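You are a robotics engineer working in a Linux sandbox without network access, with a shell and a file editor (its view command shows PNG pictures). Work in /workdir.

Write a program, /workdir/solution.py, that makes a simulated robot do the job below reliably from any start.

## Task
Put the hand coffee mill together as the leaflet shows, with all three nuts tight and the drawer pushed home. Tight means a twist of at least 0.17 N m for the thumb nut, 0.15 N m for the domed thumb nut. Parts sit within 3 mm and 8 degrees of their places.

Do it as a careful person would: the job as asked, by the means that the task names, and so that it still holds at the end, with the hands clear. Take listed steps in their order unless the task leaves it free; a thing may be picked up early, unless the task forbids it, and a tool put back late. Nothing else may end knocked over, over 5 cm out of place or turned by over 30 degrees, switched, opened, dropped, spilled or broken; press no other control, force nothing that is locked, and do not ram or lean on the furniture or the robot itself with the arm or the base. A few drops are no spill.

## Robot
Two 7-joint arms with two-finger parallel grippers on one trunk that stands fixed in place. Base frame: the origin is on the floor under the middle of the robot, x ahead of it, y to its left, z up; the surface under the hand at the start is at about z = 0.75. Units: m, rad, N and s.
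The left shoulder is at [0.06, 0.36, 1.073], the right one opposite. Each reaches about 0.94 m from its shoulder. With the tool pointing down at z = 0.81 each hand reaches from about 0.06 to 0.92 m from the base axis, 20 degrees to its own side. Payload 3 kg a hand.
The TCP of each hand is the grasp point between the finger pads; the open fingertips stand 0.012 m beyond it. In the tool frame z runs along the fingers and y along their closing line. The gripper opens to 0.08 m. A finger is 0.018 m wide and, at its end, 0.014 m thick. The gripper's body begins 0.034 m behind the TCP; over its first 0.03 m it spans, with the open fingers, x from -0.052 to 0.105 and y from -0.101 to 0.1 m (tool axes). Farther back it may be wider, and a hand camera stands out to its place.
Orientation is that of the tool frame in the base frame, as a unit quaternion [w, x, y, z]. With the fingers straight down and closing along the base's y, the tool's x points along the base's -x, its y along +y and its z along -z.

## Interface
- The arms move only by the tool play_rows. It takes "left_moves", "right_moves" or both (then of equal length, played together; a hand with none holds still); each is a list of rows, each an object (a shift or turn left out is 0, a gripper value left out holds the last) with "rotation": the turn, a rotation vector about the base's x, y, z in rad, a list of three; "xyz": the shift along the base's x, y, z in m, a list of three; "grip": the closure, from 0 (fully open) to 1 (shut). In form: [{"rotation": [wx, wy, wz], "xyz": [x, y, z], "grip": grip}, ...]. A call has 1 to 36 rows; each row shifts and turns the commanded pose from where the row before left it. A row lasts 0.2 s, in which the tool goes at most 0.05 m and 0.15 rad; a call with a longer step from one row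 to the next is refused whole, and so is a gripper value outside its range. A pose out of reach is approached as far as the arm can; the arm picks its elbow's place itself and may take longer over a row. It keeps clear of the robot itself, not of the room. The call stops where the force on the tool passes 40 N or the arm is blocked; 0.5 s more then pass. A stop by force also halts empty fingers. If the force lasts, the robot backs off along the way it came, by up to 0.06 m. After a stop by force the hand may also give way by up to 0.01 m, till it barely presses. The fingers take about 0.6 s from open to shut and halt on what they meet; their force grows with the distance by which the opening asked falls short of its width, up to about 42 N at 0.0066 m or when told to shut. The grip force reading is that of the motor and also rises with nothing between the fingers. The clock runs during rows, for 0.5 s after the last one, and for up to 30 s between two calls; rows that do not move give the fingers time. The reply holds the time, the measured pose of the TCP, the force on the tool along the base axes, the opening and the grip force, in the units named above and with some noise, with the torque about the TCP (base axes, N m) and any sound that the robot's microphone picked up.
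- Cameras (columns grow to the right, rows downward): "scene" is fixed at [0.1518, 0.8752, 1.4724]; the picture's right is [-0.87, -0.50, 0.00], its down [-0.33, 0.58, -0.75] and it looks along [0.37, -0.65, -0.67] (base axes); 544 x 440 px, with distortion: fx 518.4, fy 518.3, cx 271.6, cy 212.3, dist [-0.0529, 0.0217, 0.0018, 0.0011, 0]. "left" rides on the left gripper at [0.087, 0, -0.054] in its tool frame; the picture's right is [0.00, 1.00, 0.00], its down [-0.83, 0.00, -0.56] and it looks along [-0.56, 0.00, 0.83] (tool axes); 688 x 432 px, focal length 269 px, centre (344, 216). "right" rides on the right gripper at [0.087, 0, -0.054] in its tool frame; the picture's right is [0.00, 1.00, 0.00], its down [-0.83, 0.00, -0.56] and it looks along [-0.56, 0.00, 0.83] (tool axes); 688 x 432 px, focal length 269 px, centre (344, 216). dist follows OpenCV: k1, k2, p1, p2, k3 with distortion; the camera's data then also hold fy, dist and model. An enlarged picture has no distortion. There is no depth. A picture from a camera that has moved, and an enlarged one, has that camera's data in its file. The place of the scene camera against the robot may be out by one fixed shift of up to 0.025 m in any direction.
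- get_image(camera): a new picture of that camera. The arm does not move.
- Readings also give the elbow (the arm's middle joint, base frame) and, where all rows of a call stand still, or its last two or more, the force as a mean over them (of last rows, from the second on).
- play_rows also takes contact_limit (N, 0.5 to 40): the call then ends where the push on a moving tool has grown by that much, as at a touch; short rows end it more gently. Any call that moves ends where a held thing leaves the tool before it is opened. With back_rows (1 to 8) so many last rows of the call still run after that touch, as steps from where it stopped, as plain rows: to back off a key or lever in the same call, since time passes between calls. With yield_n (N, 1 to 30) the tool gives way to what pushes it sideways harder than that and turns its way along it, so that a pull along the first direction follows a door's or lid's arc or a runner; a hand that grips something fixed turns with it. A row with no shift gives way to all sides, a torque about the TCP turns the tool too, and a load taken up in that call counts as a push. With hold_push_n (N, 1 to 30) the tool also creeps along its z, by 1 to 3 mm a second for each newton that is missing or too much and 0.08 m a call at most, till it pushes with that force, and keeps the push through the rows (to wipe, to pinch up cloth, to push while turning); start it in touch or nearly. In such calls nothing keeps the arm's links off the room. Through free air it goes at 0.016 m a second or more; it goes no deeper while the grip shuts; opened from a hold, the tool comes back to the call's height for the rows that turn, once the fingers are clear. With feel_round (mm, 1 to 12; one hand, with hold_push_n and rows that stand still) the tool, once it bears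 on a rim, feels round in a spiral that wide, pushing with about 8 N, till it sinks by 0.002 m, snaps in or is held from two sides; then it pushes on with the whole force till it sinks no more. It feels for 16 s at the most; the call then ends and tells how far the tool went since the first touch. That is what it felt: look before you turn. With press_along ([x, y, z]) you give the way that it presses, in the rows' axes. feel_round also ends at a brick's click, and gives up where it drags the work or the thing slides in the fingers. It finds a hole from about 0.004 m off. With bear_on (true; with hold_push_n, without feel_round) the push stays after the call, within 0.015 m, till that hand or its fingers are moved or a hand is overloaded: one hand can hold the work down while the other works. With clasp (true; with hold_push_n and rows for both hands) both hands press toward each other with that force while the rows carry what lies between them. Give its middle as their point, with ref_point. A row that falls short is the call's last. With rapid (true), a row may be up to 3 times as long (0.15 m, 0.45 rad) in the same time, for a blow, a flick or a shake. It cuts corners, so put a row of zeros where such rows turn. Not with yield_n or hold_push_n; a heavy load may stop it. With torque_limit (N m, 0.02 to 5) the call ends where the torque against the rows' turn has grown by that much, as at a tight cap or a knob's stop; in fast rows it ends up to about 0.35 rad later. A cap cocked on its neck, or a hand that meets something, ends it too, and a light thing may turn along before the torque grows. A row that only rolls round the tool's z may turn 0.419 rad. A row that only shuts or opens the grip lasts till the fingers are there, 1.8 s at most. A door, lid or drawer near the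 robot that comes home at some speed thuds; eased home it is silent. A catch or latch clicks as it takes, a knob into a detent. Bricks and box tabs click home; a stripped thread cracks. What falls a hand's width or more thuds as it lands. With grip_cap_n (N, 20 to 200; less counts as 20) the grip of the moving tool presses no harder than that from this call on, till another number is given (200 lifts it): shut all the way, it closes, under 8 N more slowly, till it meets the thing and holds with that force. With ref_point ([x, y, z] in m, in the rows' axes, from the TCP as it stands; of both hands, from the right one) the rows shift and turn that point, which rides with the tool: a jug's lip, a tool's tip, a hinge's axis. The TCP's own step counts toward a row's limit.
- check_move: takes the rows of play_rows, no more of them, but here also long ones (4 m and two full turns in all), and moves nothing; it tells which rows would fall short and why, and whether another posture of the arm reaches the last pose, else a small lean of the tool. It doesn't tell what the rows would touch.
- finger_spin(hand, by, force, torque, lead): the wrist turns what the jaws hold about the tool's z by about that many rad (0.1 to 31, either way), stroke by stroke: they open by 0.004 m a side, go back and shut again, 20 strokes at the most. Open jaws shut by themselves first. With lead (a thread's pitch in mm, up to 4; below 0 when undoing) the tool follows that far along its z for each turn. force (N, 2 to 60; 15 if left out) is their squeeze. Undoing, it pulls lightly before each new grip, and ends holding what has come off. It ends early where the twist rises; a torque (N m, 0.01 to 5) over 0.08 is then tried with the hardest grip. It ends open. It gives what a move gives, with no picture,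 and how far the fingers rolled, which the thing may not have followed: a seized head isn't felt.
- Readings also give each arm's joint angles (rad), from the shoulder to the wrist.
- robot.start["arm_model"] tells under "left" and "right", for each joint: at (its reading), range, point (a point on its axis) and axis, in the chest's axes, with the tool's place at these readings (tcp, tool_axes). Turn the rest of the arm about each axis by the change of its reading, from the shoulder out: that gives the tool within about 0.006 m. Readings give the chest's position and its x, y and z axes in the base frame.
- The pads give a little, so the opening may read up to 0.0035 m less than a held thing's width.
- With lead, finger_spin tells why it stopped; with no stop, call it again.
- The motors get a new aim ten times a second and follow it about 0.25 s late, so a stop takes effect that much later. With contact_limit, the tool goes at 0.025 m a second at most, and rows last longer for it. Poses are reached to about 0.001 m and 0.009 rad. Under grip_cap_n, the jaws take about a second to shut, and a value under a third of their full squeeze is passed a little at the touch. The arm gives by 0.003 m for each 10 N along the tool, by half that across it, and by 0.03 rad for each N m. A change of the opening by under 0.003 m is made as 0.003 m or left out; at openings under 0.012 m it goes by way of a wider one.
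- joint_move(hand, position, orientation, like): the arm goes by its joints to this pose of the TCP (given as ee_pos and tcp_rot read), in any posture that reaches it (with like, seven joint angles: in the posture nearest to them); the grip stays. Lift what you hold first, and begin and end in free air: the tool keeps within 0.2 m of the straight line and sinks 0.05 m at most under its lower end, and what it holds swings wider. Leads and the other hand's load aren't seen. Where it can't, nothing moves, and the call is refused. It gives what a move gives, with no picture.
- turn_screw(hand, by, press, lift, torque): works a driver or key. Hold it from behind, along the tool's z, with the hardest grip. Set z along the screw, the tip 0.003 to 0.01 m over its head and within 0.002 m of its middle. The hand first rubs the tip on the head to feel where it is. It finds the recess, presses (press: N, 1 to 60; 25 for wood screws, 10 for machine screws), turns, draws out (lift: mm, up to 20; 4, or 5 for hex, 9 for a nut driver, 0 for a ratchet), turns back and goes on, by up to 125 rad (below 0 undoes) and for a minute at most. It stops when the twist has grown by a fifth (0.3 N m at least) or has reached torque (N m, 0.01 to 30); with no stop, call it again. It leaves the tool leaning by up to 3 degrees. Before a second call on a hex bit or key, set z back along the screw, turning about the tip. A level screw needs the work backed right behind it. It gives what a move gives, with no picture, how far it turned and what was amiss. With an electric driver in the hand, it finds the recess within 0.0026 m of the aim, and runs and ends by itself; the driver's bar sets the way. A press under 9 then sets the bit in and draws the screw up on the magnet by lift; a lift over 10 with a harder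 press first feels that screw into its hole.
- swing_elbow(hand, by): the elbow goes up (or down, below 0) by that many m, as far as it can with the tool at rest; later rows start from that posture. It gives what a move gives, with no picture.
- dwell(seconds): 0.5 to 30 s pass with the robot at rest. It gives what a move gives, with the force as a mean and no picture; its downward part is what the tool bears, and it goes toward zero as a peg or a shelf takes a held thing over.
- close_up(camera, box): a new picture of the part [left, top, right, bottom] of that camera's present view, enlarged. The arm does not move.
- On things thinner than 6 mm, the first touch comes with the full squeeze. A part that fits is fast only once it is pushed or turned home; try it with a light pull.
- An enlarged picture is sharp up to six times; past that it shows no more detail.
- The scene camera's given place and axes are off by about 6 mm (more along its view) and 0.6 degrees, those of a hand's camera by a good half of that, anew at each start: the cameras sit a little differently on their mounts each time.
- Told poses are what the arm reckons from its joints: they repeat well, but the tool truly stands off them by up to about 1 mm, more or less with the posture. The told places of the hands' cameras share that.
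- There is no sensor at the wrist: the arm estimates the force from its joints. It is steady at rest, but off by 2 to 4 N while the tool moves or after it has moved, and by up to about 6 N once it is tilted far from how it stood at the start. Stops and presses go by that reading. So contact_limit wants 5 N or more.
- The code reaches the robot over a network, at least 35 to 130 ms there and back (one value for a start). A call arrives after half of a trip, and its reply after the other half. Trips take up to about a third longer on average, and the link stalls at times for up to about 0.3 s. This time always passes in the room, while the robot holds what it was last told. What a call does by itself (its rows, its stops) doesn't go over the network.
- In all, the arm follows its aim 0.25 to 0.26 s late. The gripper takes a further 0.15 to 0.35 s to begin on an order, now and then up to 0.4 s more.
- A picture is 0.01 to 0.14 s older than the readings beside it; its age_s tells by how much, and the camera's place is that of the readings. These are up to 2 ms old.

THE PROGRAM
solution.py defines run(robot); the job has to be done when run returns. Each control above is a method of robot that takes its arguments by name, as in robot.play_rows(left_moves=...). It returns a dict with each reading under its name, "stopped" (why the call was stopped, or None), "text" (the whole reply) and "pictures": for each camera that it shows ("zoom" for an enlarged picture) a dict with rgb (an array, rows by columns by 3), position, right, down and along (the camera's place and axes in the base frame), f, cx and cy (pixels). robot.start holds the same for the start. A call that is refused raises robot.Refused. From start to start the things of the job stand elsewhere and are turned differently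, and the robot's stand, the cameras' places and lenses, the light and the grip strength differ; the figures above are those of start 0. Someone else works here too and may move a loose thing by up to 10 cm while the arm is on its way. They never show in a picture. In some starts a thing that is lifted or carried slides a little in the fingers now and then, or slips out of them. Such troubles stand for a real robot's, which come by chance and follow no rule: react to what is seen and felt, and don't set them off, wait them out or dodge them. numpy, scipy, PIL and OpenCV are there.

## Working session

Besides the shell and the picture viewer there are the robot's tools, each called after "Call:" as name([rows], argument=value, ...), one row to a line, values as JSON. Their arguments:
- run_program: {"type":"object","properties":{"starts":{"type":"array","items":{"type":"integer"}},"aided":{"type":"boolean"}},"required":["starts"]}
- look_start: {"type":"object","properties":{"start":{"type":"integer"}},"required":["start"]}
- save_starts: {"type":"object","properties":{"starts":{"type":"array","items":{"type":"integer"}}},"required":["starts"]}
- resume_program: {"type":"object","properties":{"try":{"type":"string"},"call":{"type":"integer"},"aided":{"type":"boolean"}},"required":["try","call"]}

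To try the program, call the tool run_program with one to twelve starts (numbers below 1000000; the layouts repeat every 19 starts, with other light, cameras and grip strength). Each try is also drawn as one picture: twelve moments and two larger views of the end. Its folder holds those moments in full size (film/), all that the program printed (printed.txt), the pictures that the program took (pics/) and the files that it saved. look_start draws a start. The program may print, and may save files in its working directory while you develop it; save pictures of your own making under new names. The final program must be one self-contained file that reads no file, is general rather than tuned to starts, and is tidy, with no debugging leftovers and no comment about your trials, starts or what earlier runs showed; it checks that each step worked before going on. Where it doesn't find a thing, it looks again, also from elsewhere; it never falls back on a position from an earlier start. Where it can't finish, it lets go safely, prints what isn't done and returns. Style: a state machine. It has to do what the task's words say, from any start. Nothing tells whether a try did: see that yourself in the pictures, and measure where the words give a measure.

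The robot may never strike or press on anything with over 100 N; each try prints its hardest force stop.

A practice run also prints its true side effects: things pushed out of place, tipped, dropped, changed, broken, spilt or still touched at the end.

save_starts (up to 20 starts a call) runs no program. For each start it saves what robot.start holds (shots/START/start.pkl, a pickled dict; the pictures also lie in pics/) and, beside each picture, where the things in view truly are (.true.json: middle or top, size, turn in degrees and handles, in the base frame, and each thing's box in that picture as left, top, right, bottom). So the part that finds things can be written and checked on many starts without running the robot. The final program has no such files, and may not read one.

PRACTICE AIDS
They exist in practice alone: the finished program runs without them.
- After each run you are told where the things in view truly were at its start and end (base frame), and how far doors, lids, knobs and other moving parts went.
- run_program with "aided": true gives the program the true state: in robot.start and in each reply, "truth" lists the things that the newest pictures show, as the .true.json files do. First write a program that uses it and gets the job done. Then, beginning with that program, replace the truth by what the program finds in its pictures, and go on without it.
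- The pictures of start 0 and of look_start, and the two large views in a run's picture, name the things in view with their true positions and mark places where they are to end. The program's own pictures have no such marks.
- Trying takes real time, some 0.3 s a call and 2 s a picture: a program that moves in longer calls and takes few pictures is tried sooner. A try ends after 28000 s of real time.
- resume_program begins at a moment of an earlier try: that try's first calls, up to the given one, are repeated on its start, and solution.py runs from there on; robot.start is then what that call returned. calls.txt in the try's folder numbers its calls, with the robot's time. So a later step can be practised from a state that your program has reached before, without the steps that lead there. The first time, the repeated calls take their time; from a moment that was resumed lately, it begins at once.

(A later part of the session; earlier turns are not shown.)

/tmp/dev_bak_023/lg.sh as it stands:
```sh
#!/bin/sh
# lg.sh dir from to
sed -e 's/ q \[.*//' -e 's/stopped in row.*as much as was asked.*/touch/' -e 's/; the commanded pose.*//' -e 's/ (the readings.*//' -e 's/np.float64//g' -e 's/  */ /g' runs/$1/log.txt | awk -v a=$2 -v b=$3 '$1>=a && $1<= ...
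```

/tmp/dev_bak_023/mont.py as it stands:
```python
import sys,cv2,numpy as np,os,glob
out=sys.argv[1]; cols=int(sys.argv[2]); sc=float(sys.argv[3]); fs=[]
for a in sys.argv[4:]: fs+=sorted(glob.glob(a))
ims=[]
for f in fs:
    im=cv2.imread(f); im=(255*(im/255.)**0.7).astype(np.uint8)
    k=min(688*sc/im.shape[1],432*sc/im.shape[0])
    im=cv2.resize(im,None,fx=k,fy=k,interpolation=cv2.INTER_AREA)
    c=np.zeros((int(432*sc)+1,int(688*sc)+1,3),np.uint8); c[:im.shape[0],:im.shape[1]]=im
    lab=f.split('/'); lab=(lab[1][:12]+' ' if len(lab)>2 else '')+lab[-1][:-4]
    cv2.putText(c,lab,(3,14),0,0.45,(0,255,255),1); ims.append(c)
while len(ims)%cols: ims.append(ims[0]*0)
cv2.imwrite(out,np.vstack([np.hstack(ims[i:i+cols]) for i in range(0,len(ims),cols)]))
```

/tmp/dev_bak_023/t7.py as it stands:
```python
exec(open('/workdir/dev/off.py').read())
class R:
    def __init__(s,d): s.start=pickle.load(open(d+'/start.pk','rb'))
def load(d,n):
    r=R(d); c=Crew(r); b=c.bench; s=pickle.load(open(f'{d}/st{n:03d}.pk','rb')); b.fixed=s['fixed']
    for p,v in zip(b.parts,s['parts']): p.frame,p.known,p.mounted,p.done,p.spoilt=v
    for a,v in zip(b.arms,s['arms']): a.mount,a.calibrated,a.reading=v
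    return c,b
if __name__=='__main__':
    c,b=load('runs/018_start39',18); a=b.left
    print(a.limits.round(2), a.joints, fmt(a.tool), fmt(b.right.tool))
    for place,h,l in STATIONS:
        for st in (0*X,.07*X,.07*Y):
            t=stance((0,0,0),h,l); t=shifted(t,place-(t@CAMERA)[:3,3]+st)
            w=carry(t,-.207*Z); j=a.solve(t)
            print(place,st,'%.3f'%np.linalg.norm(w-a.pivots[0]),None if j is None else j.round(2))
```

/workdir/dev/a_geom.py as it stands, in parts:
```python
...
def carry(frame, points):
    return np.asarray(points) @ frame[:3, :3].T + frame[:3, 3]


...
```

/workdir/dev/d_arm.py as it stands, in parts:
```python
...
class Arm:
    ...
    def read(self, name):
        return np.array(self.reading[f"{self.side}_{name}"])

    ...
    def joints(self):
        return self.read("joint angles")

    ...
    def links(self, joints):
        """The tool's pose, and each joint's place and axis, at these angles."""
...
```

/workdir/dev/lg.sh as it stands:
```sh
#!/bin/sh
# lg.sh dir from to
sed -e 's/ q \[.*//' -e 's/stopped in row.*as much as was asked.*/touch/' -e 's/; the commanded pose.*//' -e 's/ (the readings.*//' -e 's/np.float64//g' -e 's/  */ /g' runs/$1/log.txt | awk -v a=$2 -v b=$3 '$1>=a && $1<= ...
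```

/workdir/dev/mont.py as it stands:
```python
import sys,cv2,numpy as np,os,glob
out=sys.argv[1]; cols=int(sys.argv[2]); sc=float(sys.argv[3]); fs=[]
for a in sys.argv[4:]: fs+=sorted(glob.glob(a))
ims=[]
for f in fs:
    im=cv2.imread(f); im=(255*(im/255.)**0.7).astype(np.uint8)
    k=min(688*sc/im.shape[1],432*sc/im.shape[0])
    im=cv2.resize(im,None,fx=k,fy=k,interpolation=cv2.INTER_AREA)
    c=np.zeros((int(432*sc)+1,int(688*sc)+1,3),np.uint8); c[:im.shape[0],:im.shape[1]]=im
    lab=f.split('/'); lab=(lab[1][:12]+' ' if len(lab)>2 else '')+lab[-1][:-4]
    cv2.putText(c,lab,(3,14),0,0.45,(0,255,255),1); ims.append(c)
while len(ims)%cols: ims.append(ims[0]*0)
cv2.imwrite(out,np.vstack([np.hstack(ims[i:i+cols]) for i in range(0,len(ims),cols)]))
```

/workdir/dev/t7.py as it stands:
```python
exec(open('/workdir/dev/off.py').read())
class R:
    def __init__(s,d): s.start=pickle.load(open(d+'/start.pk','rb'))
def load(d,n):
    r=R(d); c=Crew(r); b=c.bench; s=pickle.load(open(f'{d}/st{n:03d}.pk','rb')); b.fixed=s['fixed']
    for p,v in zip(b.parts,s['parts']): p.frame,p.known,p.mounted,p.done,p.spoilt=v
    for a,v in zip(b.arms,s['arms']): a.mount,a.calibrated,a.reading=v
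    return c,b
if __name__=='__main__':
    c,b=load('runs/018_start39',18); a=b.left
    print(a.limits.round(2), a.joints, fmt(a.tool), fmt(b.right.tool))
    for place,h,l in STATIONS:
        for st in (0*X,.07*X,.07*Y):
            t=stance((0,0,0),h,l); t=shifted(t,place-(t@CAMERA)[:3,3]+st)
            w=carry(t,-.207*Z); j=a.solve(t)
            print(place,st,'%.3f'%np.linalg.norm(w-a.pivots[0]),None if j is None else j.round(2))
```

```bash
cd /workdir && sh dev/lg.sh 028_start58 0 2000 210 | grep -v "fit d\|grip\|call \|feel short -\?[01]\.\|square d" | awk '$1>70' | head -120
```

```text
 108.0 c51 spot domed nut 0.11 [554.2 157.6 762.1] y107.2 t90.0 | 0.04 [552.2 175.7 769.3] y-143.9 t175.9 | 0.03 [553.8 175.9 750.3] y-0.0 t0.0 tint [[-0.03, 0.09], [-0.07, 0.2]]
 108.0 c51 make_out d000 domed nut met 0.54 [565.8 161.0 750.3] y0.0 t0.0 -> [565.7 161.6 749.0] y-1.0 t1.6
 108.0 c51 PLAN case
 108.0 c51 move left spindle at [595.2 225.7 749.8] y0.0 t0.0 h-1.6>-1.6 lean -0.00>0.00 to [379.9 560.0 750.0] y0.0 t0.0 cpu 53.2
 108.0 c51 GRASP case
 146.3 c61 CARRY case
 150.1 c62 SET_DOWN case
 156.1 c70 PLAN case
 156.1 c70 move left domed nut at [565.7 161.6 749.0] y-1.0 t1.6 h-1.6>-1.6 lean -0.00>-0.02 to [379.8 -100.0 750.2] y-1.1 t1.0 cpu 27.7
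 156.1 c70 GRASP case
 195.1 c80 CARRY case
 198.7 c81 SET_DOWN case
 205.0 c89 PLAN case
 205.0 c89 move left case at [762.9 295.3 750.7] y-173.5 t0.0 h-3.0>2.7 lean 0.00>0.00 to [642.9 205.3 750.0] y156.5 t0.0 cpu 13.7
 205.0 c89 GRASP case
 230.8 c99 CARRY case
 234.6 c100 SET_DOWN case
 240.2 c108 PLAN case
 240.2 c108 PLAN case
 240.2 c108 move left spindle at [378.8 560.5 749.4] y-0.5 t0.1 h-1.3>3.0 lean 0.00>0.00 fit cpu 1.0
 240.2 c108 GRASP spindle
 254.3 c116 CARRY spindle
 259.2 c117 SEAT spindle
 265.9 c126 feel short 6.7 F [1.8, 1.1, -1.5] side [0.8 0.4 6.7]
 283.1 c127 wriggle short 4.4 F [2.7, 2.4, 6.2] side [2.9 2. 4.4]
 295.8 c146 feel short 4.6 F [2.1, 1.0, 0.9] side [ 1.1 -0.1 4.6]
 312.9 c147 wriggle short 4.7 F [2.7, 0.5, 6.6] side [-1.7 -0.1 4.7]
 321.6 c160 CHECK spindle
 321.6 c162 PLAN spindle
 321.6 c162 move left ring burr at [505.2 414.9 750.8] y16.1 t0.1 h1.9>1.2 lean 0.80>0.80 fit cpu 0.4
 321.6 c162 GRASP ring burr
 339.9 c173 CARRY ring burr
 343.8 c174 SEAT ring burr
 359.0 c190 CHECK ring burr
 359.0 c192 PLAN ring burr
 359.0 c192 move left hopper at [659.0 554.2 751.0] y92.7 t0.1 h1.6>0.4 lean -0.00>-0.00 fit cpu 2.4
 359.0 c192 GRASP hopper
 370.9 c200 CARRY hopper
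 373.3 c201 travel: the part slipped out of the fingers from [657.9 553.6 824.2] y-86.9 t179.9 h1.62 [0.15, 0.66, -0.48, 1.89, 0.46, 0.7, 1.02] to [641.6 205.4 983.0] y-158.0 t179.9 h0.38 now [651.9 424.8 891.2
 373.3 c201 SETBACK the part slipped out of the fingers
 373.3 c201 RECOVER hopper
 373.3 c201 PLAN hopper
 373.3 c201 FIND hopper
 381.3 c205 spot hopper 0.18 [642.2 457.3 750.0] y72.8 t0.2 | 0.12 [647.5 448.4 802.3] y68.0 t156.0 | 0.10 [652.0 460.1 802.6] y-109.5 t156.1 tint [[0.59, -1.02], [0.57, -1.12]]
 396.2 c209 spot hopper 0.07 [645.1 455.8 752.6] y68.1 t0.1 | 0.05 [644.0 437.6 781.6] y9.9 t79.6 | 0.05 [635.2 447.5 801.9] y-105.8 t156.0 tint [[0.36, -1.29], [0.6, -1.21]]
 396.2 c209 make_out d090 hopper met 0.65 [642.2 457.3 750.0] y72.8 t0.2 -> [646.9 454.4 753.7] y69.4 t8.3
 396.2 c209 PLAN hopper
 396.2 c209 move left hopper at [646.9 454.4 753.7] y69.4 t8.3 h-0.6>-1.5 lean 0.55>0.69 fit cpu 2.8
 396.2 c209 GRASP hopper
 410.1 c219 CARRY hopper
 413.9 c220 SEAT hopper
 432.9 c243 CHECK hopper
 432.9 c245 PLAN hopper
 432.9 c245 move left first thumb nut at [579.9 326.9 751.1] y0.0 t0.0 h1.3>-2.2 lean 0.55>0.55 fit cpu 1.3
 432.9 c245 GRASP first thumb nut
 447.8 c255 CARRY first thumb nut
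 455.7 c256 SEAT first thumb nut
 462.5 c265 CHECK first thumb nut
 462.5 c267 PLAN first thumb nut
 462.5 c267 TIGHTEN first thumb nut
 604.7 c332 PLAN first thumb nut
 604.7 c332 move left second thumb nut at [575.8 429.3 750.9] y0.0 t0.0 h-1.3>-3.0 lean -0.00>-0.00 fit cpu 0.3
 604.7 c332 GRASP second thumb nut
 616.9 c341 SETBACK the part slipped out of the fingers
 616.9 c341 RECOVER second thumb nut
 616.9 c341 PLAN second thumb nut
 616.9 c341 FIND second thumb nut
 627.2 c345 spot second thumb nut 0.54 [577.0 428.5 749.9] y0.0 t0.0 | 0.39 [577.3 426.3 762.5] y-0.1 t90.0 | 0.32 [577.1 428.5 767.8] y-180.0 t180.0 tint [[0.2, -0.75], [0.22, -0.7]]
 638.7 c349 make_out d130 second thumb nut met 0.62 [577.0 428.5 749.9] y0.0 t0.0 -> [577.2 429.1 748.6] y-0.0 t0.9
 638.7 c349 PLAN second thumb nut
 638.7 c349 move left second thumb nut at [577.2 429.1 748.6] y-0.0 t0.9 h-1.3>3.0 lean 0.00>0.00 fit cpu 0.3
 638.7 c349 GRASP second thumb nut
 647.5 c359 CARRY second thumb nut
 650.6 c360 travel: the part slipped out of the fingers from [576.7 429.5 788.8] y104.5 t179.6 h-1.32 [-0.12, 0.45, -0.01, 2.31, 0.02, 0.38, -1.47] to [714.0 233.0 877.2] y-6.5 t179.6 h3.03 now [672.4 294.8 869
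 650.6 c360 SETBACK the part slipped out of the fingers
 650.6 c360 RECOVER second thumb nut
 650.6 c360 PLAN second thumb nut
 650.6 c360 FIND second thumb nut
 662.6 c364 spot second thumb nut 0.44 [648.5 307.6 749.8] y0.0 t0.0 | 0.37 [657.5 309.8 754.9] y-76.0 t53.7 | 0.30 [642.9 299.7 754.9] y146.3 t53.7 tint [[0.25, -0.69], [0.22, -0.59]]
 689.9 c378 spot second thumb nut 0.31 [648.3 307.4 748.8] y0.0 t0.0 | 0.24 [643.3 316.9 754.2] y28.4 t53.7 | 0.19 [638.0 304.1 755.6] y105.4 t53.7 tint [[0.24, -0.77], [0.21, -0.71]]
 689.9 c378 SETBACK the second thumb nut is nowhere to be seen
 689.9 c378 RECOVER second thumb nut
 689.9 c378 PLAN second thumb nut
 689.9 c378 FIND second thumb nut
 718.8 c390 spot second thumb nut 0.35 [657.1 309.8 755.9] y-72.8 t53.7 | 0.30 [647.8 307.1 749.8] y0.0 t0.0 | 0.29 [650.0 296.9 755.1] y-168.9 t53.7 tint [[0.2, -0.69], [0.23, -0.53]]
 718.8 c390 SETBACK the second thumb nut is nowhere to be seen
 718.8 c390 RECOVER second thumb nut
 718.8 c390 PLAN second thumb nut
 718.8 c390 SURVEY second thumb nut
 767.3 c426 spot case 0.28 [639.6 199.7 750.9] y158.6 t0.1 | 0.27 [639.7 199.8 750.8] y68.7 t0.1 | 0.14 [629.1 172.5 750.5] y69.1 t0.1 tint [[0.37, -0.23], [0.31, -0.14]]
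 767.3 c426 orient [639.6 199.7 750.9] y158.6 t0.0 tops [0.51, 0.47] fronts [42, -20, -2, -33]
 788.5 c434 calib left [ 0.11 -1.8 -3.95] [-0.0047 0.0012 -0.0035] met 0.61 [640.2 200.3 750.6] y159.1 t0.1
 788.5 c434 orient [640.2 200.3 750.6] y159.1 t0.1 tops [0.61, 0.52] fronts [85, -27, -8, -29]
 788.5 c434 spot second thumb nut 0.30 [648.2 306.8 748.5] y0.0 t0.0 | 0.08 [889.1 469.7 749.0] y-0.0 t0.0 | 0.07 [651.4 -157.6 749.2] y-0.0 t0.0 tint [[0.17, -0.82], [0.23, -0.72]]
 788.5 c434 spot bottle 0.29 [609.8 -194.4 747.0] y3.7 t0.1 | 0.26 [769.0 -198.3 747.5] y83.5 t0.1 | 0.23 [771.4 -199.3 745.8] y-0.9 t0.1 | 0.22 [771.4 -199.5 745.8] y-1.0 t0.1 | 0.21 [679.2 -117.3 748.1] y6.7 
 788.5 c434 PLAN second thumb nut
 788.5 c434 move left second thumb nut at [648.2 306.8 748.5] y0.0 t0.0 h1.3>0.9 lean 0.80>0.80 fit cpu 1.4
 788.5 c434 GRASP second thumb nut
 811.4 c438 PLAN second thumb nut
 811.4 c438 FIND second thumb nut
 820.2 c442 spot second thumb nut 0.37 [657.0 311.7 754.9] y-62.9 t53.7 | 0.35 [648.5 307.1 749.9] y0.0 t0.0 | 0.19 [677.2 486.1 762.3] y-89.8 t90.0 tint [[0.22, -0.94], [0.24, -0.82]]
 832.6 c446 spot second thumb nut 0.03 [653.5 524.4 755.6] y83.9 t53.7 | 0.02 [654.3 489.1 755.1] y82.1 t53.7 | 0.02 [634.6 535.7 762.4] y79.3 t90.0 tint [[0.32, -0.32], [0.3, -0.25]]
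 832.6 c446 make_out d135 second thumb nut met 0.28 [677.2 486.1 762.3] y-89.8 t90.0 -> [709.8 487.2 753.5] y96.5 t52.5
 854.9 c458 spot second thumb nut 0.36 [647.9 308.0 749.3] y0.0 t0.0 | 0.33 [658.3 309.4 755.7] y-79.6 t53.7 | 0.18 [236.1 465.4 761.6] y132.3 t90.0 tint [[0.26, -0.43], [0.22, -0.84]]
 887.2 c470 calib right [-2.34 -3.04 -0.45] [-0.0008 -0.0005 0.0046] met 0.72 [639.5 200.8 750.0] y158.8 t0.0
 892.5 c471 track [ 1.07 1.15 0.48 1.01 -0.54 0.78 -3.02] real [ 0.63 1.33 1.17 1.14 -1.28 1.04 -2.76]
 893.3 c472 travel: the right arm fell short from [651.1 211.9 1013.2] y46.6 t163.0 h-2.33 [0.53, 0.86, 0.4, 1.06, -0.35, 0.98, -3.05] to [240.3 453.2 842.3] y82.5 t162.8 h-1.70 now [304.0 415.5 878.4] y76.8 t1
 894.1 c473 track [-0.33 0.91 1.89 2.16 -1.02 1.19 -2.55] real [ 0.63 1.33 1.17 1.14 -1.28 1.04 -2.76]
 894.1 c473 travel: the right arm finds no way from [304.0 415.5 878.4] y76.8 t163.1 h-1.80 [0.63, 1.33, 1.17, 1.14, -1.28, 1.04, -2.76] to [233.5 455.5 842.3] y60.0 t162.8 h-2.09 now [304.0 415.5 878.4] y76.8 
 894.9 c474 track [-0.33 0.91 1.89 2.16 -1.02 1.19 -2.55] real [ 0.63 1.33 1.17 1.14 -1.28 1.04 -2.76]
 894.9 c474 travel: the right arm finds no way from [304.0 415.5 878.4] y76.8 t163.1 h-1.80 [0.63, 1.33, 1.17, 1.14, -1.28, 1.04, -2.76] to [228.1 460.2 842.3] y37.5 t162.8 h-2.49 now [304.0 415.5 878.3] y76.8 
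 895.7 c475 track [-0.33 0.91 1.89 2.16 -1.02 1.19 -2.55] real [ 0.63 1.33 1.17 1.14 -1.28 1.04 -2.76]
 895.7 c475 travel: the right arm finds no way from [304.0 415.5 878.3] y76.8 t163.1 h-1.80 [0.63, 1.33, 1.17, 1.14, -1.28, 1.04, -2.76] to [228.4 459.8 842.3] y39.2 t162.8 h-2.46 now [304.0 415.5 878.4] y76.8 
 896.5 c476 track [-0.33 0.91 1.89 2.16 -1.02 1.19 -2.55] real [ 0.63 1.33 1.17 1.14 -1.28 1.04 -2.76]
 896.5 c476 travel: the right arm finds no way from [304.0 415.5 878.4] y76.8 t163.1 h-1.80 [0.63, 1.33, 1.17, 1.14, -1.28, 1.04, -2.76] to [234.0 455.2 842.3] y61.7 t162.8 h-2.07 now [304.0 415.5 878.3] y76.8 
 897.3 c477 track [-0.33 0.91 1.89 2.16 -1.02 1.19 -2.55] real [ 0.63 1.33 1.17 1.14 -1.28 1.04 -2.76]
 897.3 c477 travel: the right arm finds no way from [304.0 415.5 878.3] y76.8 t163.1 h-1.80 [0.63, 1.33, 1.17, 1.14, -1.28, 1.04, -2.76] to [240.9 453.1 842.3] y84.2 t162.8 h-1.67 now [304.0 415.5 878.4] y76.8 
 897.3 c477 SETBACK the second thumb nut is nowhere to be seen
 897.3 c477 RECOVER second thumb nut
 897.3 c477 PLAN second thumb nut
```

```bash
cd /workdir && sh dev/lg.sh 028_start58 805 812 200; sh dev/lg.sh 028_start63 0 2000 230 | grep -v "fit d\|grip\|call \|feel short -\?[01]\.\|square d" | awk '/GRASP domed/{s=1} s' | head -50; ls runs/028_start63/*.png runs/028_start63/film | head
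```

```text
 808.1 c436 call joint_move 6.4s None 
 811.4 c438 fit d133 sight second met 0.36 d [1.1 0.5 0.5] [-0. 0. -0.] rel [29.8 -103.3 -1.6] y-159.1 t0.1
 811.4 c438 fit d134 sight second met 0.37 d [1. 0.5 1.3] [-0. 0. -0.] rel [29.8 -103.2 -0.8] y-159.1 t0.1
 811.4 c438 PLAN second thumb nut
 811.4 c438 FIND second thumb nut
 614.6 c383 GRASP domed nut
 627.7 c393 CARRY domed nut
 630.9 c394 travel: the part slipped out of the fingers from [482.7 93.0 783.2] y90.2 t179.7 h-1.57 [0.26, 0.45, 0.26, 2.36, -0.32, 0.37, -0.77] to [632.0 263.1 938.8] y8.8 t179.3 h-2.99 now [619.6 249.2 952.1] y15.2 t179.2
 630.9 c394 SETBACK the part slipped out of the fingers
 630.9 c394 RECOVER domed nut
 630.9 c394 PLAN domed nut
 630.9 c394 FIND domed nut
 640.2 c398 spot domed nut 0.06 [614.7 254.3 934.9] y-143.7 t175.9 | 0.06 [660.7 242.2 933.7] y-144.0 t175.9 | 0.05 [663.1 268.2 928.2] y-75.6 t90.0 tint [[0.64, -0.17], [0.36, -0.15]]
 640.2 c398 make_out d107 domed nut met 0.38 [632.2 263.9 915.0] y-81.3 t0.0 -> [613.0 253.2 936.7] y-143.7 t176.0
 652.4 c402 spot domed nut 0.21 [567.2 308.9 849.4] y-171.2 t90.0 | 0.18 [841.9 430.5 749.9] y0.0 t0.0 | 0.16 [478.5 368.9 750.0] y0.0 t0.0 tint [[0.31, -0.15], [0.27, -0.1]]
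 664.2 c406 spot domed nut 0.05 [612.2 341.3 856.7] y-144.2 t175.9 | 0.04 [555.1 309.4 837.6] y0.0 t0.0 | 0.03 [616.8 340.5 837.5] y0.0 t0.0 tint [[0.29, -0.23], [0.47, -0.51]]
 664.2 c406 make_out d108 domed nut met 0.26 [567.2 308.9 849.4] y-171.2 t90.0 -> [611.2 342.2 845.4] y-0.9 t3.2
 673.4 c410 spot domed nut 0.03 [468.2 366.0 769.4] y-144.2 t175.9 | 0.02 [544.5 349.1 762.0] y34.3 t90.0 | 0.02 [517.9 345.4 749.7] y-0.0 t0.0 tint [[0.29, -0.3], [0.14, -0.16]]
 673.4 c410 make_out d109 domed nut met 0.20 [478.5 368.9 750.0] y0.0 t0.0 -> [462.7 364.4 777.8] y-133.1 t146.4
 695.9 c422 spot domed nut 0.18 [988.7 68.9 762.6] y3.4 t90.0 | 0.15 [600.3 343.0 761.1] y-175.0 t90.0 | 0.15 [996.9 84.9 750.4] y0.0 t0.0 tint [[-0.03, 0.05], [0.01, -0.0]]
 695.9 c422 SETBACK the domed nut is nowhere to be seen
 695.9 c422 RECOVER domed nut
 695.9 c422 PLAN domed nut
 695.9 c422 FIND domed nut
 728.5 c437 spot domed nut 0.18 [845.3 -294.0 762.5] y-63.5 t90.0 | 0.15 [973.5 121.7 761.5] y101.4 t90.0 | 0.15 [813.6 118.3 762.0] y70.1 t90.0 tint [[0.02, -0.01], [-0.01, -0.0]]
 728.5 c437 SETBACK the domed nut is nowhere to be seen
 728.5 c437 RECOVER domed nut
 728.5 c437 PLAN domed nut
 728.5 c437 FIND domed nut
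 756.9 c449 spot domed nut 0.21 [831.4 293.4 761.7] y-89.3 t90.0 | 0.18 [988.4 67.8 763.2] y2.5 t90.0 | 0.16 [612.1 335.0 849.5] y-174.4 t90.0 tint [[0.03, -0.01], [0.0, -0.02]]
 771.0 c453 spot domed nut 0.10 [666.7 371.0 848.6] y-12.8 t90.0 | 0.08 [654.7 371.2 855.8] y-144.3 t175.9 | 0.05 [631.7 388.3 849.8] y81.7 t90.0 tint [[0.16, -0.03], [-0.04, -0.01]]
 771.0 c453 make_out d110 domed nut met 0.28 [612.1 335.0 849.5] y-174.4 t90.0 -> [658.3 375.6 846.9] y12.4 t94.5
 771.0 c453 SETBACK the domed nut is nowhere to be seen
 771.0 c453 RECOVER domed nut
 771.0 c453 PLAN domed nut
 771.0 c453 SURVEY domed nut
 815.0 c489 spot case 0.29 [632.1 263.4 749.7] y98.8 t0.1 | 0.14 [630.7 273.1 749.4] y98.6 t0.1 | 0.08 [539.2 546.9 751.2] y0.9 t0.0 tint [[0.25, -0.09], [0.33, -0.26]]
 815.0 c489 orient [632.1 263.4 749.7] y-171.2 t0.0 tops [0.54, 0.51] fronts [97, -12, -14, -32]
 842.4 c499 calib left [ 1.23 -1.1 -2.65] [ 0.0045 -0.0001 0.0068] met 0.65 [632.0 263.8 749.4] y-171.3 t0.0
 842.4 c499 orient [632.0 263.8 749.4] y-171.3 t0.0 tops [0.65, 0.57] fronts [104, -27, -13, -19]
 842.4 c499 spot domed nut 0.17 [983.9 265.3 748.9] y-0.0 t0.0 | 0.17 [983.1 411.2 749.1] y-0.0 t0.0 | 0.12 [845.2 -297.1 750.6] y0.0 t0.0 tint [[-0.04, 0.06], [0.08, 0.03]]
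 842.4 c499 spot bottle 0.34 [557.3 -243.1 745.4] y3.6 t0.0 | 0.28 [717.6 -249.1 745.4] y-5.0 t0.1 | 0.26 [558.0 -248.5 745.4] y3.3 t0.1 | 0.23 [627.0 -167.7 746.2] y5.6 t0.0 | 0.14 [679.2 -158.3 745.7] y17.5 t0.1 tint [[-0.14, -0
 842.4 c499 spot domed nut 0.17 [983.9 265.3 748.9] y-0.0 t0.0 | 0.17 [983.1 411.2 749.1] y-0.0 t0.0 | 0.12 [845.2 -297.1 750.6] y0.0 t0.0 tint [[-0.04, 0.06], [0.08, 0.03]]
 842.4 c499 PLAN domed nut
 842.4 c499 FIND domed nut
 878.7 c511 spot domed nut 0.20 [472.2 413.4 761.6] y-91.0 t90.0 | 0.17 [445.4 430.6 762.5] y89.1 t90.0 | 0.14 [949.9 55.9 751.1] y0.0 t0.0 tint [[0.1, -0.13], [0.08, -0.13]]
 894.1 c515 spot domed nut 0.08 [435.0 457.9 761.5] y107.1 t90.0 | 0.08 [475.1 386.4 762.0] y-94.0 t90.0 | 0.04 [464.7 389.5 768.9] y-144.2 t175.9 tint [[0.01, -0.07], [0.0, -0.06]]
 894.1 c515 make_out d111 domed nut met 0.28 [472.2 413.4 761.6] y-91.0 t90.0 -> [464.5 389.2 769.4] y-175.0 t157.1
 902.3 c519 spot domed nut 0.07 [434.0 461.6 762.3] y109.5 t90.0 | 0.06 [434.4 440.8 762.7] y83.9 t90.0 | 0.03 [433.9 428.4 762.6] y112.2 t90.0 tint [[0.02, -0.06], [0.01, -0.06]]
 902.3 c519 make_out d112 domed nut met 0.12 [445.4 430.6 762.5] y89.1 t90.0 -> [433.7 467.8 761.2] y127.5 t97.9
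 902.3 c519 SETBACK the domed nut is nowhere to be seen
 902.3 c519 RECOVER domed nut
 902.3 c519 PLAN domed nut
 902.3 c519 FIND domed nut
 928.4 c533 spot domed nut 0.20 [818.7 316.9 761.9] y87.0 t89.9 | 0.18 [818.3 -249.2 761.9] y91.0 t90.0 | 0.14 [806.1 329.1 761.9] y88.4 t90.0 tint [[0.02, -0.0], [0.03, 0.01]]
runs/028_start63/film.png

runs/028_start63/film:
00_0s.png
01_23s.png
02_58s.png
03_132s.png
04_166s.png
05_211s.png
06_261s.png
```

```bash
cd /workdir && python3 dev/mont.py /tmp/m.png 3 0.8 runs/028_start63/d107_*.jpg runs/028_start63/d108_*.jpg runs/028_start58/d133_*.jpg; ls runs/028_start63/pics | sed -n 175,200p | tr '\n' ' '; grep -n "^39[0-9] \|^40[0-9] " runs/028_start63/calls.txt | tr '\n' ';'
```

```text
277_zoom.json 277_zoom.png 278_zoom.json 278_zoom.png 287_zoom.json 287_zoom.png 295_zoom.json 295_zoom.png 297_zoom.json 297_zoom.png 298_zoom.json 298_zoom.png 307_zoom.json 307_zoom.png 308_zoom.json 308_zoom.png 310_zoom.json 310_zoom.png 311_zoom.json 311_zoom.png 318_zoom.json 318_zoom.png 319_zoom.json 319_zoom.png 325_zoom.json 325_zoom.png 390:390 625.5 s play_rows;391:391 626.7 s play_rows;392:392 627.7 s play_rows;393:393 627.8 s close_up;394:394 630.9 s play_rows;395:395 637.0 s play_rows;396:396 637.1 s close_up;397:397 640.2 s play_rows;398:398 640.3 s close_up;399:399 646.6 s play_rows;400:400 646.7 s get_image;401:401 652.4 s play_rows;402:402 652.5 s get_image;403:403 661.1 s play_rows;404:404 661.2 s close_up;405:405 664.2 s play_rows;406:406 664.3 s close_up;407:407 669.9 s play_rows;408:408 670.0 s close_up;409:409 673.4 s play_rows;
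```

View /tmp/m.png

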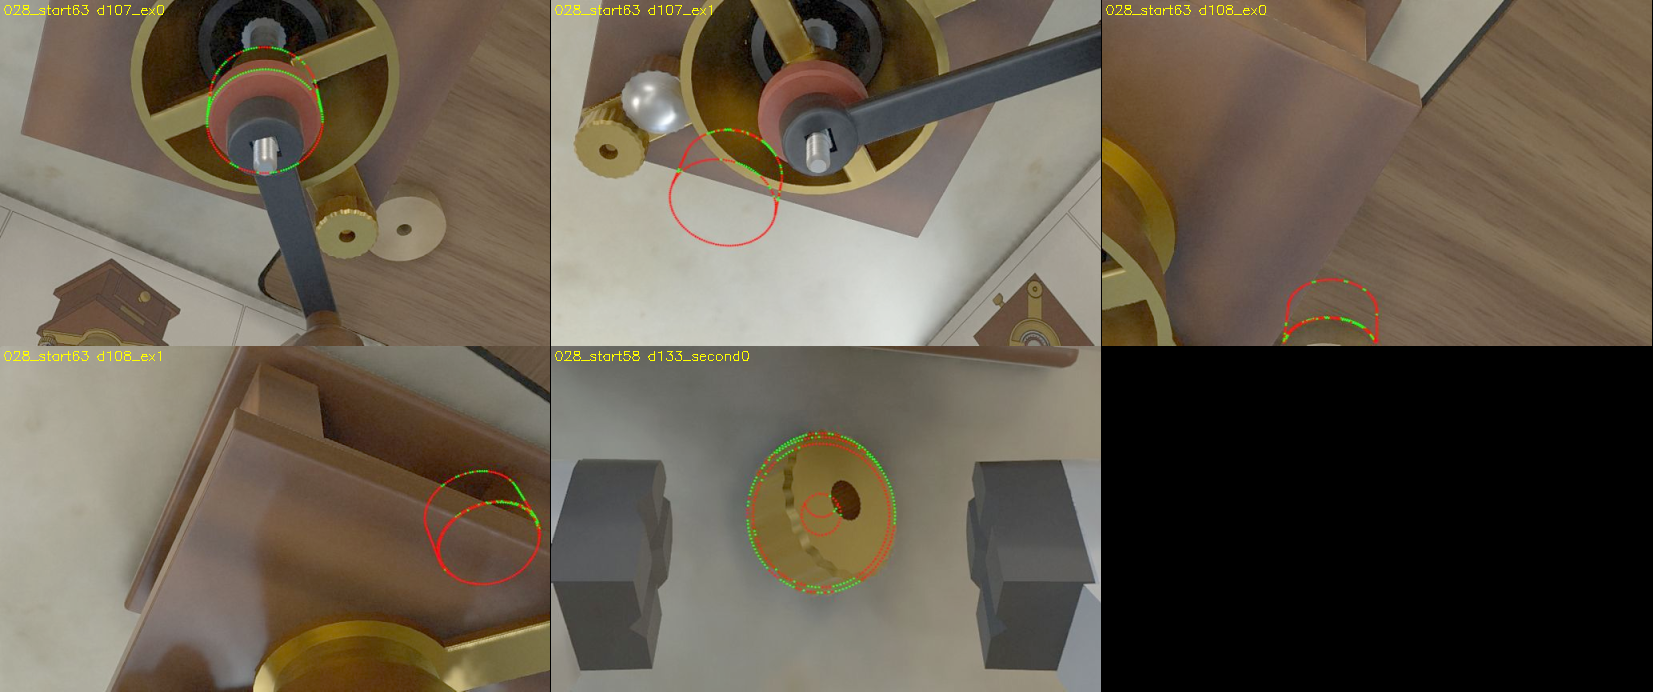

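```bash
cd /workdir && sh dev/lg.sh 028_start59 72 2000 230 | grep -v "fit d\|grip\|call \|feel short -\?[01]\.\|square d\|PLAN\|RECOVER\|CARRY\|CHECK\|SEAT" | awk '/GRASP hopper/{s=1} s' | head -42; for s in 55 57 58 59 60 61 62 63; do echo $s $(grep -c "SETBACK the part slipped" runs/028_start$s/log.txt); done
```

```text
 161.3 c104 GRASP hopper
 179.8 c115 travel: the part slipped out of the fingers from [667.5 592.2 825.2] y-87.9 t179.4 h1.61 [0.06, 0.71, -0.46, 1.8, 0.43, 0.74, 0.98] to [658.4 207.6 982.3] y-169.8 t179.3 h0.18 now [659.8 262.5 993.7] y-158.2 t179.6
 179.8 c115 SETBACK the part slipped out of the fingers
 179.8 c115 FIND hopper
 187.2 c119 spot hopper 0.00 [864.5 287.8 750.1] y122.8 t0.0 | 0.00 [841.4 298.7 749.5] y89.6 t0.0 | 0.00 [627.7 464.6 783.4] y92.3 t79.7 tint [[0.24, -0.52], [0.29, -0.48]]
 215.8 c131 spot hopper 0.34 [375.9 363.9 750.4] y81.9 t0.0 | 0.03 [378.3 375.3 803.8] y79.4 t156.0 | 0.03 [385.9 343.6 804.0] y79.8 t156.0 tint [[0.34, -0.76], [0.33, -0.59]]
 254.4 c135 make_out d019 hopper met 0.75 [375.9 363.9 750.4] y81.9 t0.0 -> [375.9 363.9 750.2] y81.7 t0.5
 254.4 c135 SETBACK the hopper is nowhere to be seen
 254.4 c135 FIND hopper
 278.2 c149 spot hopper 0.34 [376.0 364.2 750.1] y81.9 t0.0 | 0.05 [381.9 363.3 802.0] y87.2 t156.0 | 0.04 [382.1 340.7 803.4] y85.8 t156.0 tint [[0.29, -0.56], [0.28, -0.5]]
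 314.1 c153 make_out d020 hopper met 0.73 [376.0 364.2 750.1] y81.9 t0.0 -> [376.0 364.1 750.0] y81.7 t0.6
 314.1 c153 SETBACK the hopper is nowhere to be seen
 314.1 c153 FIND hopper
 335.0 c165 spot hopper 0.33 [376.1 363.9 750.5] y81.9 t0.0 | 0.03 [381.8 375.6 802.4] y-86.2 t156.0 | 0.03 [383.3 347.0 802.3] y85.3 t156.0 tint [[0.27, -0.92], [0.24, -0.72]]
 370.5 c169 make_out d021 hopper met 0.76 [376.1 363.9 750.5] y81.9 t0.0 -> [376.0 364.0 750.2] y81.7 t0.5
 370.5 c169 SETBACK the hopper is nowhere to be seen
 370.5 c169 SURVEY hopper
 410.7 c205 spot case 0.40 [658.2 206.7 750.1] y9.8 t0.1 | 0.32 [658.2 206.7 750.1] y99.8 t0.1 | 0.07 [613.6 547.7 750.7] y0.4 t0.1 tint [[0.27, -0.06], [0.35, -0.17]]
 410.7 c205 orient [658.2 206.7 750.1] y-170.2 t0.0 tops [0.65, 0.56] fronts [96, -42, -4, -15]
 432.3 c213 calib left [0.84 4.93 1.84] [0.002 0.0035 0.0015] met 0.72 [657.9 206.7 749.7] y-170.2 t0.0
 432.3 c213 orient [657.9 206.7 749.7] y-170.2 t0.0 tops [0.72, 0.62] fronts [148, -15, 3, -20]
 432.3 c213 spot hopper 0.31 [376.4 364.0 750.7] y81.8 t0.0 | 0.02 [397.8 364.0 750.8] y96.7 t0.1 | 0.01 [386.6 370.6 750.6] y92.7 t0.0 tint [[0.29, -0.7], [0.24, -0.58]]
 432.3 c213 spot bottle 0.33 [558.8 -243.3 745.3] y3.6 t0.0 | 0.31 [718.7 -248.8 745.2] y-4.7 t0.0 | 0.26 [628.2 -167.8 746.1] y5.7 t0.0 | 0.12 [627.7 -154.7 745.6] y19.7 t0.1 | 0.06 [838.3 322.3 745.1] y1.3 t0.1 tint [[-0.16, -0.
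 432.3 c213 move left hopper at [376.4 364.0 750.7] y81.8 t0.0 h-0.4>2.3 lean 0.80>0.80 fit cpu 1.9
 432.3 c213 GRASP hopper
 482.4 c248 move left first thumb nut at [470.8 49.5 750.4] y0.0 t0.0 h-2.1>-3.0 lean 0.00>-0.00 fit cpu 0.3
 482.4 c248 GRASP first thumb nut
 509.2 c271 TIGHTEN first thumb nut
 672.1 c349 move left second thumb nut at [673.3 49.7 750.1] y0.0 t0.0 h1.3>-1.6 lean -0.00>0.00 fit cpu 0.8
 672.1 c349 GRASP second thumb nut
 695.7 c371 TIGHTEN second thumb nut
 824.8 c430 move left collar at [682.6 370.7 750.7] y0.0 t0.0 h-2.1>3.1 lean 0.00>0.00 fit cpu 0.3
 824.8 c430 GRASP collar
 827.4 c432 FIND collar
 838.9 c436 spot collar 0.56 [668.3 357.1 749.9] y0.0 t0.0 | 0.10 [753.2 364.6 765.9] y179.7 t90.0 | 0.08 [704.7 364.0 765.9] y-179.8 t89.9 tint [[0.78, -0.09], [0.74, -0.13]]
 850.5 c440 make_out d090 collar met 0.76 [668.3 357.1 749.9] y0.0 t0.0 -> [668.4 357.2 750.4] y-0.0 t0.1
 850.5 c440 move left collar at [668.4 357.2 750.4] y-0.0 t0.1 h-1.8>3.1 lean -0.00>0.00 fit cpu 0.3
 850.5 c440 GRASP collar
 873.5 c463 MEASURE crank
 875.3 c466 move left crank at [410.9 314.0 750.2] y-64.5 t0.0 h-1.1>-2.2 lean 0.30>0.30 fit cpu 0.2
 875.3 c466 GRASP crank
 899.5 c489 move left domed nut at [604.7 -68.3 750.1] y0.0 t0.0 h-1.8>3.1 lean 0.00>0.00 fit cpu 0.3
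55 2
57 0
58 3
59 3
60 0
61 0
62 0
63 1
```

```bash
cd /workdir && for s in 55 57 59 60 61 62; do echo == $s; grep "sight crank" runs/028_start$s/log.txt | awk -v t=$(grep "TIGHTEN domed" runs/028_start$s/log.txt | tail -1 | awk '{print int($1)}') '$1>t' | cut -c1-140; done; d=$(grep "sight crank" runs/028_start57/log.txt | tail -1 | awk '{print $4}'); e=$(grep "sight crank" runs/028_start55/log.txt | tail -1 | awk '{print $4}'); python3 dev/mont.py /tmp/m.png 2 0.8 runs/028_start57/${d}_*.jpg runs/028_start55/${e}_*.jpg
```

```text
== 55
1070.4 c561    fit d166 sight crank met 0.59 d [-0.2 -0.2  0.4] [ 0.5 -0.3  0.5] rel [0.0 -0.3 150.4] y-56.5 t0.5
1105.6 c598    fit d179 sight crank met 0.36 d [ 0.3  0.  -0.1] [-0.   0.1 -2.2] rel [0.2 -0.0 150.3] y-2.2 t0.5
== 57
 842.8 c497    fit d135 sight crank met 0.67 d [0.7 0.4 0.3] [0.2 0.2 3.1] rel [0.7 0.4 150.3] y-74.9 t0.3
 870.7 c528    fit d146 sight crank met 0.25 d [ 0.5 -0.   0.1] [ 0.1  0.3 -1.4] rel [1.1 0.4 150.4] y-1.4 t0.6
== 59
1164.9 c621    fit d144 sight crank met 0.77 d [-0.3  0.3  0.5] [ 0.3 -0.4  2.3] rel [0.2 -0.4 150.5] y16.8 t0.5
1170.0 c628    fit d147 sight crank met 0.69 d [ 0.  -0.  -0.1] [-0.  -0.2 -0.1] rel [0.2 -0.4 150.5] y-0.1 t0.7
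== 60
 853.5 c508    fit d137 sight crank met 0.67 d [0.5 0.  0.3] [ 0.6 -0.   1.4] rel [0.3 0.4 150.3] y-27.0 t0.6
 886.8 c544    fit d150 sight crank met 0.64 d [ 0.6  0.2 -0. ] [0.3 0.3 3.5] rel [0.5 1.1 150.3] y3.5 t1.0
 892.0 c551    fit d153 sight crank met 0.66 d [ 0.  -0.   0.4] [-0.  -0.  -0.1] rel [0.6 1.1 150.7] y-0.1 t0.9
== 61
 859.8 c505    fit d139 sight crank met 0.60 d [0.6 0.  0.5] [ 0.4 -0.1  0.2] rel [0.6 0.1 150.5] y-76.5 t0.4
 889.3 c536    fit d150 sight crank met 0.51 d [ 0.  -0.2 -0.1] [0.1 0.5 0.1] rel [0.6 -0.1 150.4] y0.1 t0.6
== 62
 905.3 c519    fit d143 sight crank met 0.67 d [ 0.2 -0.3  0.5] [0.7 0.3 2. ] rel [-0.1 0.3 150.5] y94.3 t0.7
 917.2 c532    fit d148 sight crank met 0.59 d [-0.3 -0.1 -0.1] [ 0.3 -0.7 -1.1] rel [0.2 0.3 150.4] y-1.1 t1.0
```

View /tmp/m.png

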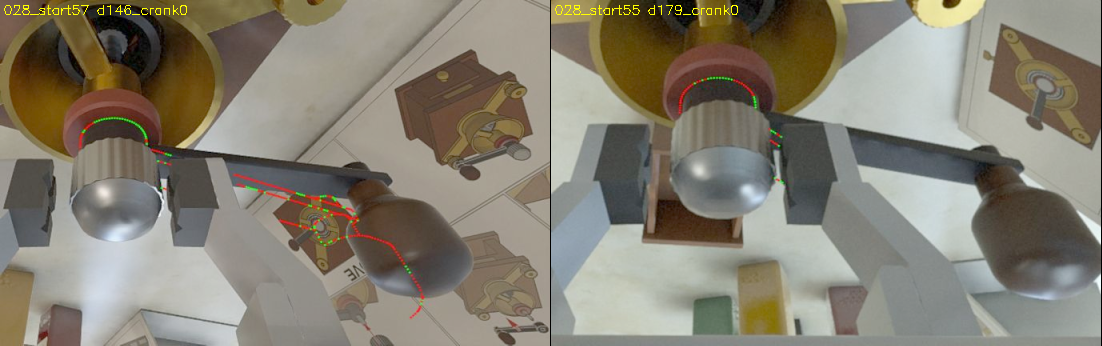

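```bash
cd /workdir && cat dev/a_geom.py | sed -n 1,225p; cat > /tmp/q.py <<'E'
__name__='x'
exec(open('/workdir/dev/t7.py').read())
c,b=load('/workdir/runs/028_start55',47); a=b.left
for q4 in (0.5,0.56,0.6,0.65,0.7,0.8):
    j=a.joints.copy(); j[3]=q4; t=a.links(j)[0]; print(q4,np.linalg.norm(carry(t,-.207*Z)-a.pivots[0]))
E
OMP_NUM_THREADS=1 python3 /tmp/q.py
```

```text
import math
from collections import Counter, namedtuple
from contextlib import suppress
from dataclasses import dataclass, replace
from enum import Enum, auto
from functools import cached_property
from itertools import islice, product

import cv2
import numpy as np
from scipy.spatial import ConvexHull, cKDTree
from scipy.spatial.transform import Rotation

MM = 1e-3
X, Y, Z = np.eye(3)
TABLE = 0.75


class Setback(Exception):
    """A step did not go as planned."""


# --------------------------------------------------------------------------- poses

def turn(vector):
    return cv2.Rodrigues(np.asarray(vector, float))[0]


def turn_between(start, end):
    """The rotation vector, in the outer axes, that takes one orientation to another."""
    return Rotation.from_matrix(end[:3, :3] @ start[:3, :3].T).as_rotvec()


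def pose(position=(0, 0, 0), rotation=None, yaw=0.0):
    result = np.eye(4)
    result[:3, :3] = turn(Z * yaw) if rotation is None else rotation
    result[:3, 3] = position
    return result


def inverse(frame):
    return pose(-frame[:3, :3].T @ frame[:3, 3], frame[:3, :3].T)


def carry(frame, points):
    return np.asarray(points) @ frame[:3, :3].T + frame[:3, 3]


def nudged(frame, step):
    """The frame shifted by step[:3] and turned about its origin by step[3:], in the outer axes."""
    return pose(frame[:3, 3] + step[:3], turn(step[3:]) @ frame[:3, :3])


def shifted(frame, shift):
    return pose(frame[:3, 3] + shift, frame[:3, :3])


def pivoted(frame, point, vector):
    """The frame turned about a point."""
    return pose(point, turn(vector)) @ shifted(frame, -point)


def apart(one, other):
    return np.linalg.norm(one[:3, 3] - other[:3, 3])


def yaw_of(frame):
    return math.atan2(frame[1, 0], frame[0, 0])


def tilt_of(frame):
    return math.acos(np.clip(frame[2, 2], -1, 1))


def wrap(angle, period=2 * math.pi):
    return (angle + period / 2) % period - period / 2


def level(angle):
    return np.array([math.cos(angle), math.sin(angle), 0])


def unit(vector):
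    return vector / np.maximum(np.linalg.norm(vector, axis=-1, keepdims=True), 1e-12)


# --------------------------------------------------------------------------- shapes

class Shape:
    """A rigid thing made of turned and box-shaped solids, with the edges that a camera sees of it.

    Measures are given in mm and kept in m.
    """

    def __init__(self, spacing=1.0):
        self.spacing = spacing * MM
        self.points, self.tangents = np.zeros((0, 3)), np.zeros((0, 3))
        self.lathes, self.boxes = [], []

    def _add(self, points, tangents):
        self.points = np.vstack([self.points, points])
        self.tangents = np.vstack([self.tangents, np.broadcast_to(tangents, points.shape)])
        return self

    def _shares(self, length, least=2):
        count = max(least, int(length / self.spacing))
        return (np.arange(count) + 0.5) / count

    def _ring(self, radius, height):
        angle = 2 * math.pi * self._shares(2 * math.pi * radius, 12)
        out = np.stack([np.cos(angle), np.sin(angle), 0 * angle], 1)
        return out * radius + Z * height, np.cross(Z, out)

    def line(self, *corners):
        for a, b in zip(np.array(corners[:-1]) * MM, np.array(corners[1:]) * MM):
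            self._add(a + np.outer(self._shares(np.linalg.norm(b - a)), b - a), unit(b - a))
        return self

    def circle(self, radius, at):
        points, tangents = self._ring(radius * MM, 0)
        return self._add(points + np.array(at) * MM, tangents)

    def box(self, xs, ys, zs, edges=True):
        self.boxes.append(np.sort([xs, ys, zs]).T * MM)
        if edges:
            for z in zs:
                self.line(*[(xs[i], ys[j], z) for i, j in ((0, 0), (0, 1), (1, 1), (1, 0), (0, 0))])
            for x in xs:
                for y in ys:
                    self.line((x, y, zs[0]), (x, y, zs[1]))
        return self

    def lathe(self, profile, at=(0, 0, 0), rotation=None, soft=()):
        """A turned solid from its (radius, height) corners; the soft ones show only in outline."""
        frame = pose(np.array(at) * MM, rotation)
        profile = np.array(profile) * MM
        self.lathes.append((frame, profile, soft))
        for i, (radius, height) in enumerate(profile):
            closes = i == len(profile) - 1 and np.allclose(profile[0], profile[-1])
            if radius > 0 and i not in soft and not closes:
                points, tangents = self._ring(radius, height)
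                self._add(carry(frame, points), tangents @ frame[:3, :3].T)
        return self

    def _outlines(self, eye):
        """Where the sight lines from the eye graze the turned solids."""
        for frame, profile, soft in self.lathes:
            e = carry(inverse(frame), eye)
            far, bearing = max(math.hypot(e[0], e[1]), 1e-9), math.atan2(e[1], e[0])
            rise, flare = np.diff(profile[:, 1]), np.diff(profile[:, 0])
            for (r, z), dr, dz in zip(profile, flare, rise):
                cosine = (r + dr / dz * (e[2] - z)) / far if abs(dz) > 0.4 * MM else 2
                for angle in (bearing + s * math.acos(cosine) for s in (-1, 1) if abs(cosine) < 1):
                    along = level(angle) * dr + Z * dz
                    points = level(angle) * r + Z * z + np.outer(self._shares(math.hypot(dr, dz), 1), along)
                    yield carry(frame, points), np.tile(frame[:3, :3] @ unit(along), (len(points), 1))
            for i in soft:
                points, tangents = self._ring(*profile[i])
                out, sight = np.cross(tangents, Z), e - points
                before, after = (((out * rise[k] - Z * flare[k]) * sight).sum(1) for k in (i - 1, i))
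                grazed = before * after < 0
                yield carry(frame, points[grazed]), tangents[grazed] @ frame[:3, :3].T

    @cached_property
    def cloud(self):
        """Points all over the surface, for keeping clear of it."""
        gap, patches = 3 * max(self.spacing, 1.6 * MM), []
        for low, high in self.boxes:
            ticks = [np.linspace(a, b, 2 + int((b - a) / gap)) for a, b in zip(low, high)]
            grid = np.stack(np.meshgrid(*ticks), -1).reshape(-1, 3)
            patches.append(grid[((grid == low) | (grid == high)).any(1)])
        for frame, profile, _ in self.lathes:
            for a, b in zip(profile[:-1], profile[1:]):
                for radius, height in np.linspace(a, b, 2 + int(np.linalg.norm(b - a) / gap))[1:]:
                    angle = np.linspace(0, 2 * math.pi, 6 + int(2 * math.pi * radius / gap), endpoint=False)
                    ring = np.stack([radius * np.cos(angle), radius * np.sin(angle), height + 0 * angle], 1)
                    patches.append(carry(frame, ring))
        return np.vstack(patches)

    @cached_property
    def bounds(self):
        return np.array([self.cloud.min(0), self.cloud.max(0)])

    def hides(self, points, eye):
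        """Which of the points this shape hides from the eye."""
        middle, radius = self.bounds.mean(0), np.linalg.norm(np.ptp(self.bounds, axis=0)) / 2
        hidden = np.linalg.norm(np.cross(unit(eye - points), middle - eye), axis=1) < radius
        if hidden.any():
            hidden[hidden] = self._blocks(points[hidden], eye)
        return hidden

    def _blocks(self, points, eye):
        skin = 0.6 * MM
        ways = unit(eye - points)
        reach = np.linalg.norm(eye - points, axis=1)
        hidden = np.zeros(len(points), bool)
        with np.errstate(divide="ignore", invalid="ignore"):
            for low, high in self.boxes:
                a, b = (low + 0.05 * MM - points) / ways, (high - 0.05 * MM - points) / ways
                enter, leave = np.minimum(a, b).max(1), np.maximum(a, b).min(1)
                hidden |= (leave > np.maximum(enter, skin)) & (enter < reach)
            for frame, profile, _ in self.lathes:
                o, d = carry(inverse(frame), points), ways @ frame[:3, :3]
                oo, od, dd = ((u[:, :2] * v[:, :2]).sum(1) for u, v in ((o, o), (o, d), (d, d)))
                for (r0, z0), (r1, z1) in zip(profile[:-1], profile[1:]):
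                    if abs(z1 - z0) < 1e-6:
                        t = (z0 - o[:, 2]) / d[:, 2]
                        r = np.sqrt(oo + 2 * t * od + t * t * dd)
                        hidden |= (t > skin) & (t < reach) & ((r - r0) * (r - r1) < 0)
                        continue
                    slope = (r1 - r0) / (z1 - z0)
                    r, dr = r0 + slope * (o[:, 2] - z0), slope * d[:, 2]
                    a, b, c = dd - dr * dr, od - r * dr, oo - r * r
                    root = np.sqrt(b * b - a * c)
                    for t in ((-b - root) / a, (-b + root) / a):
                        z = o[:, 2] + t * d[:, 2]
                        hidden |= (t > skin) & (t < reach) & ((z - z0) * (z - z1) < 0)
        return hidden

    def edges(self, eye):
        """The edge points that are seen from the eye, with their directions."""
        found = [(self.points, self.tangents), *self._outlines(eye)]
        points, tangents = (np.vstack(column) for column in zip(*found))
        seen = ~self.hides(points, eye)
        return points[seen], tangents[seen]
0.5 0.803044392298407
0.56 0.8016517379635212
0.6 0.8003366334189627
0.65 0.7982587593637984
0.7 0.7957000288843754
0.8 0.7891474284220035
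```

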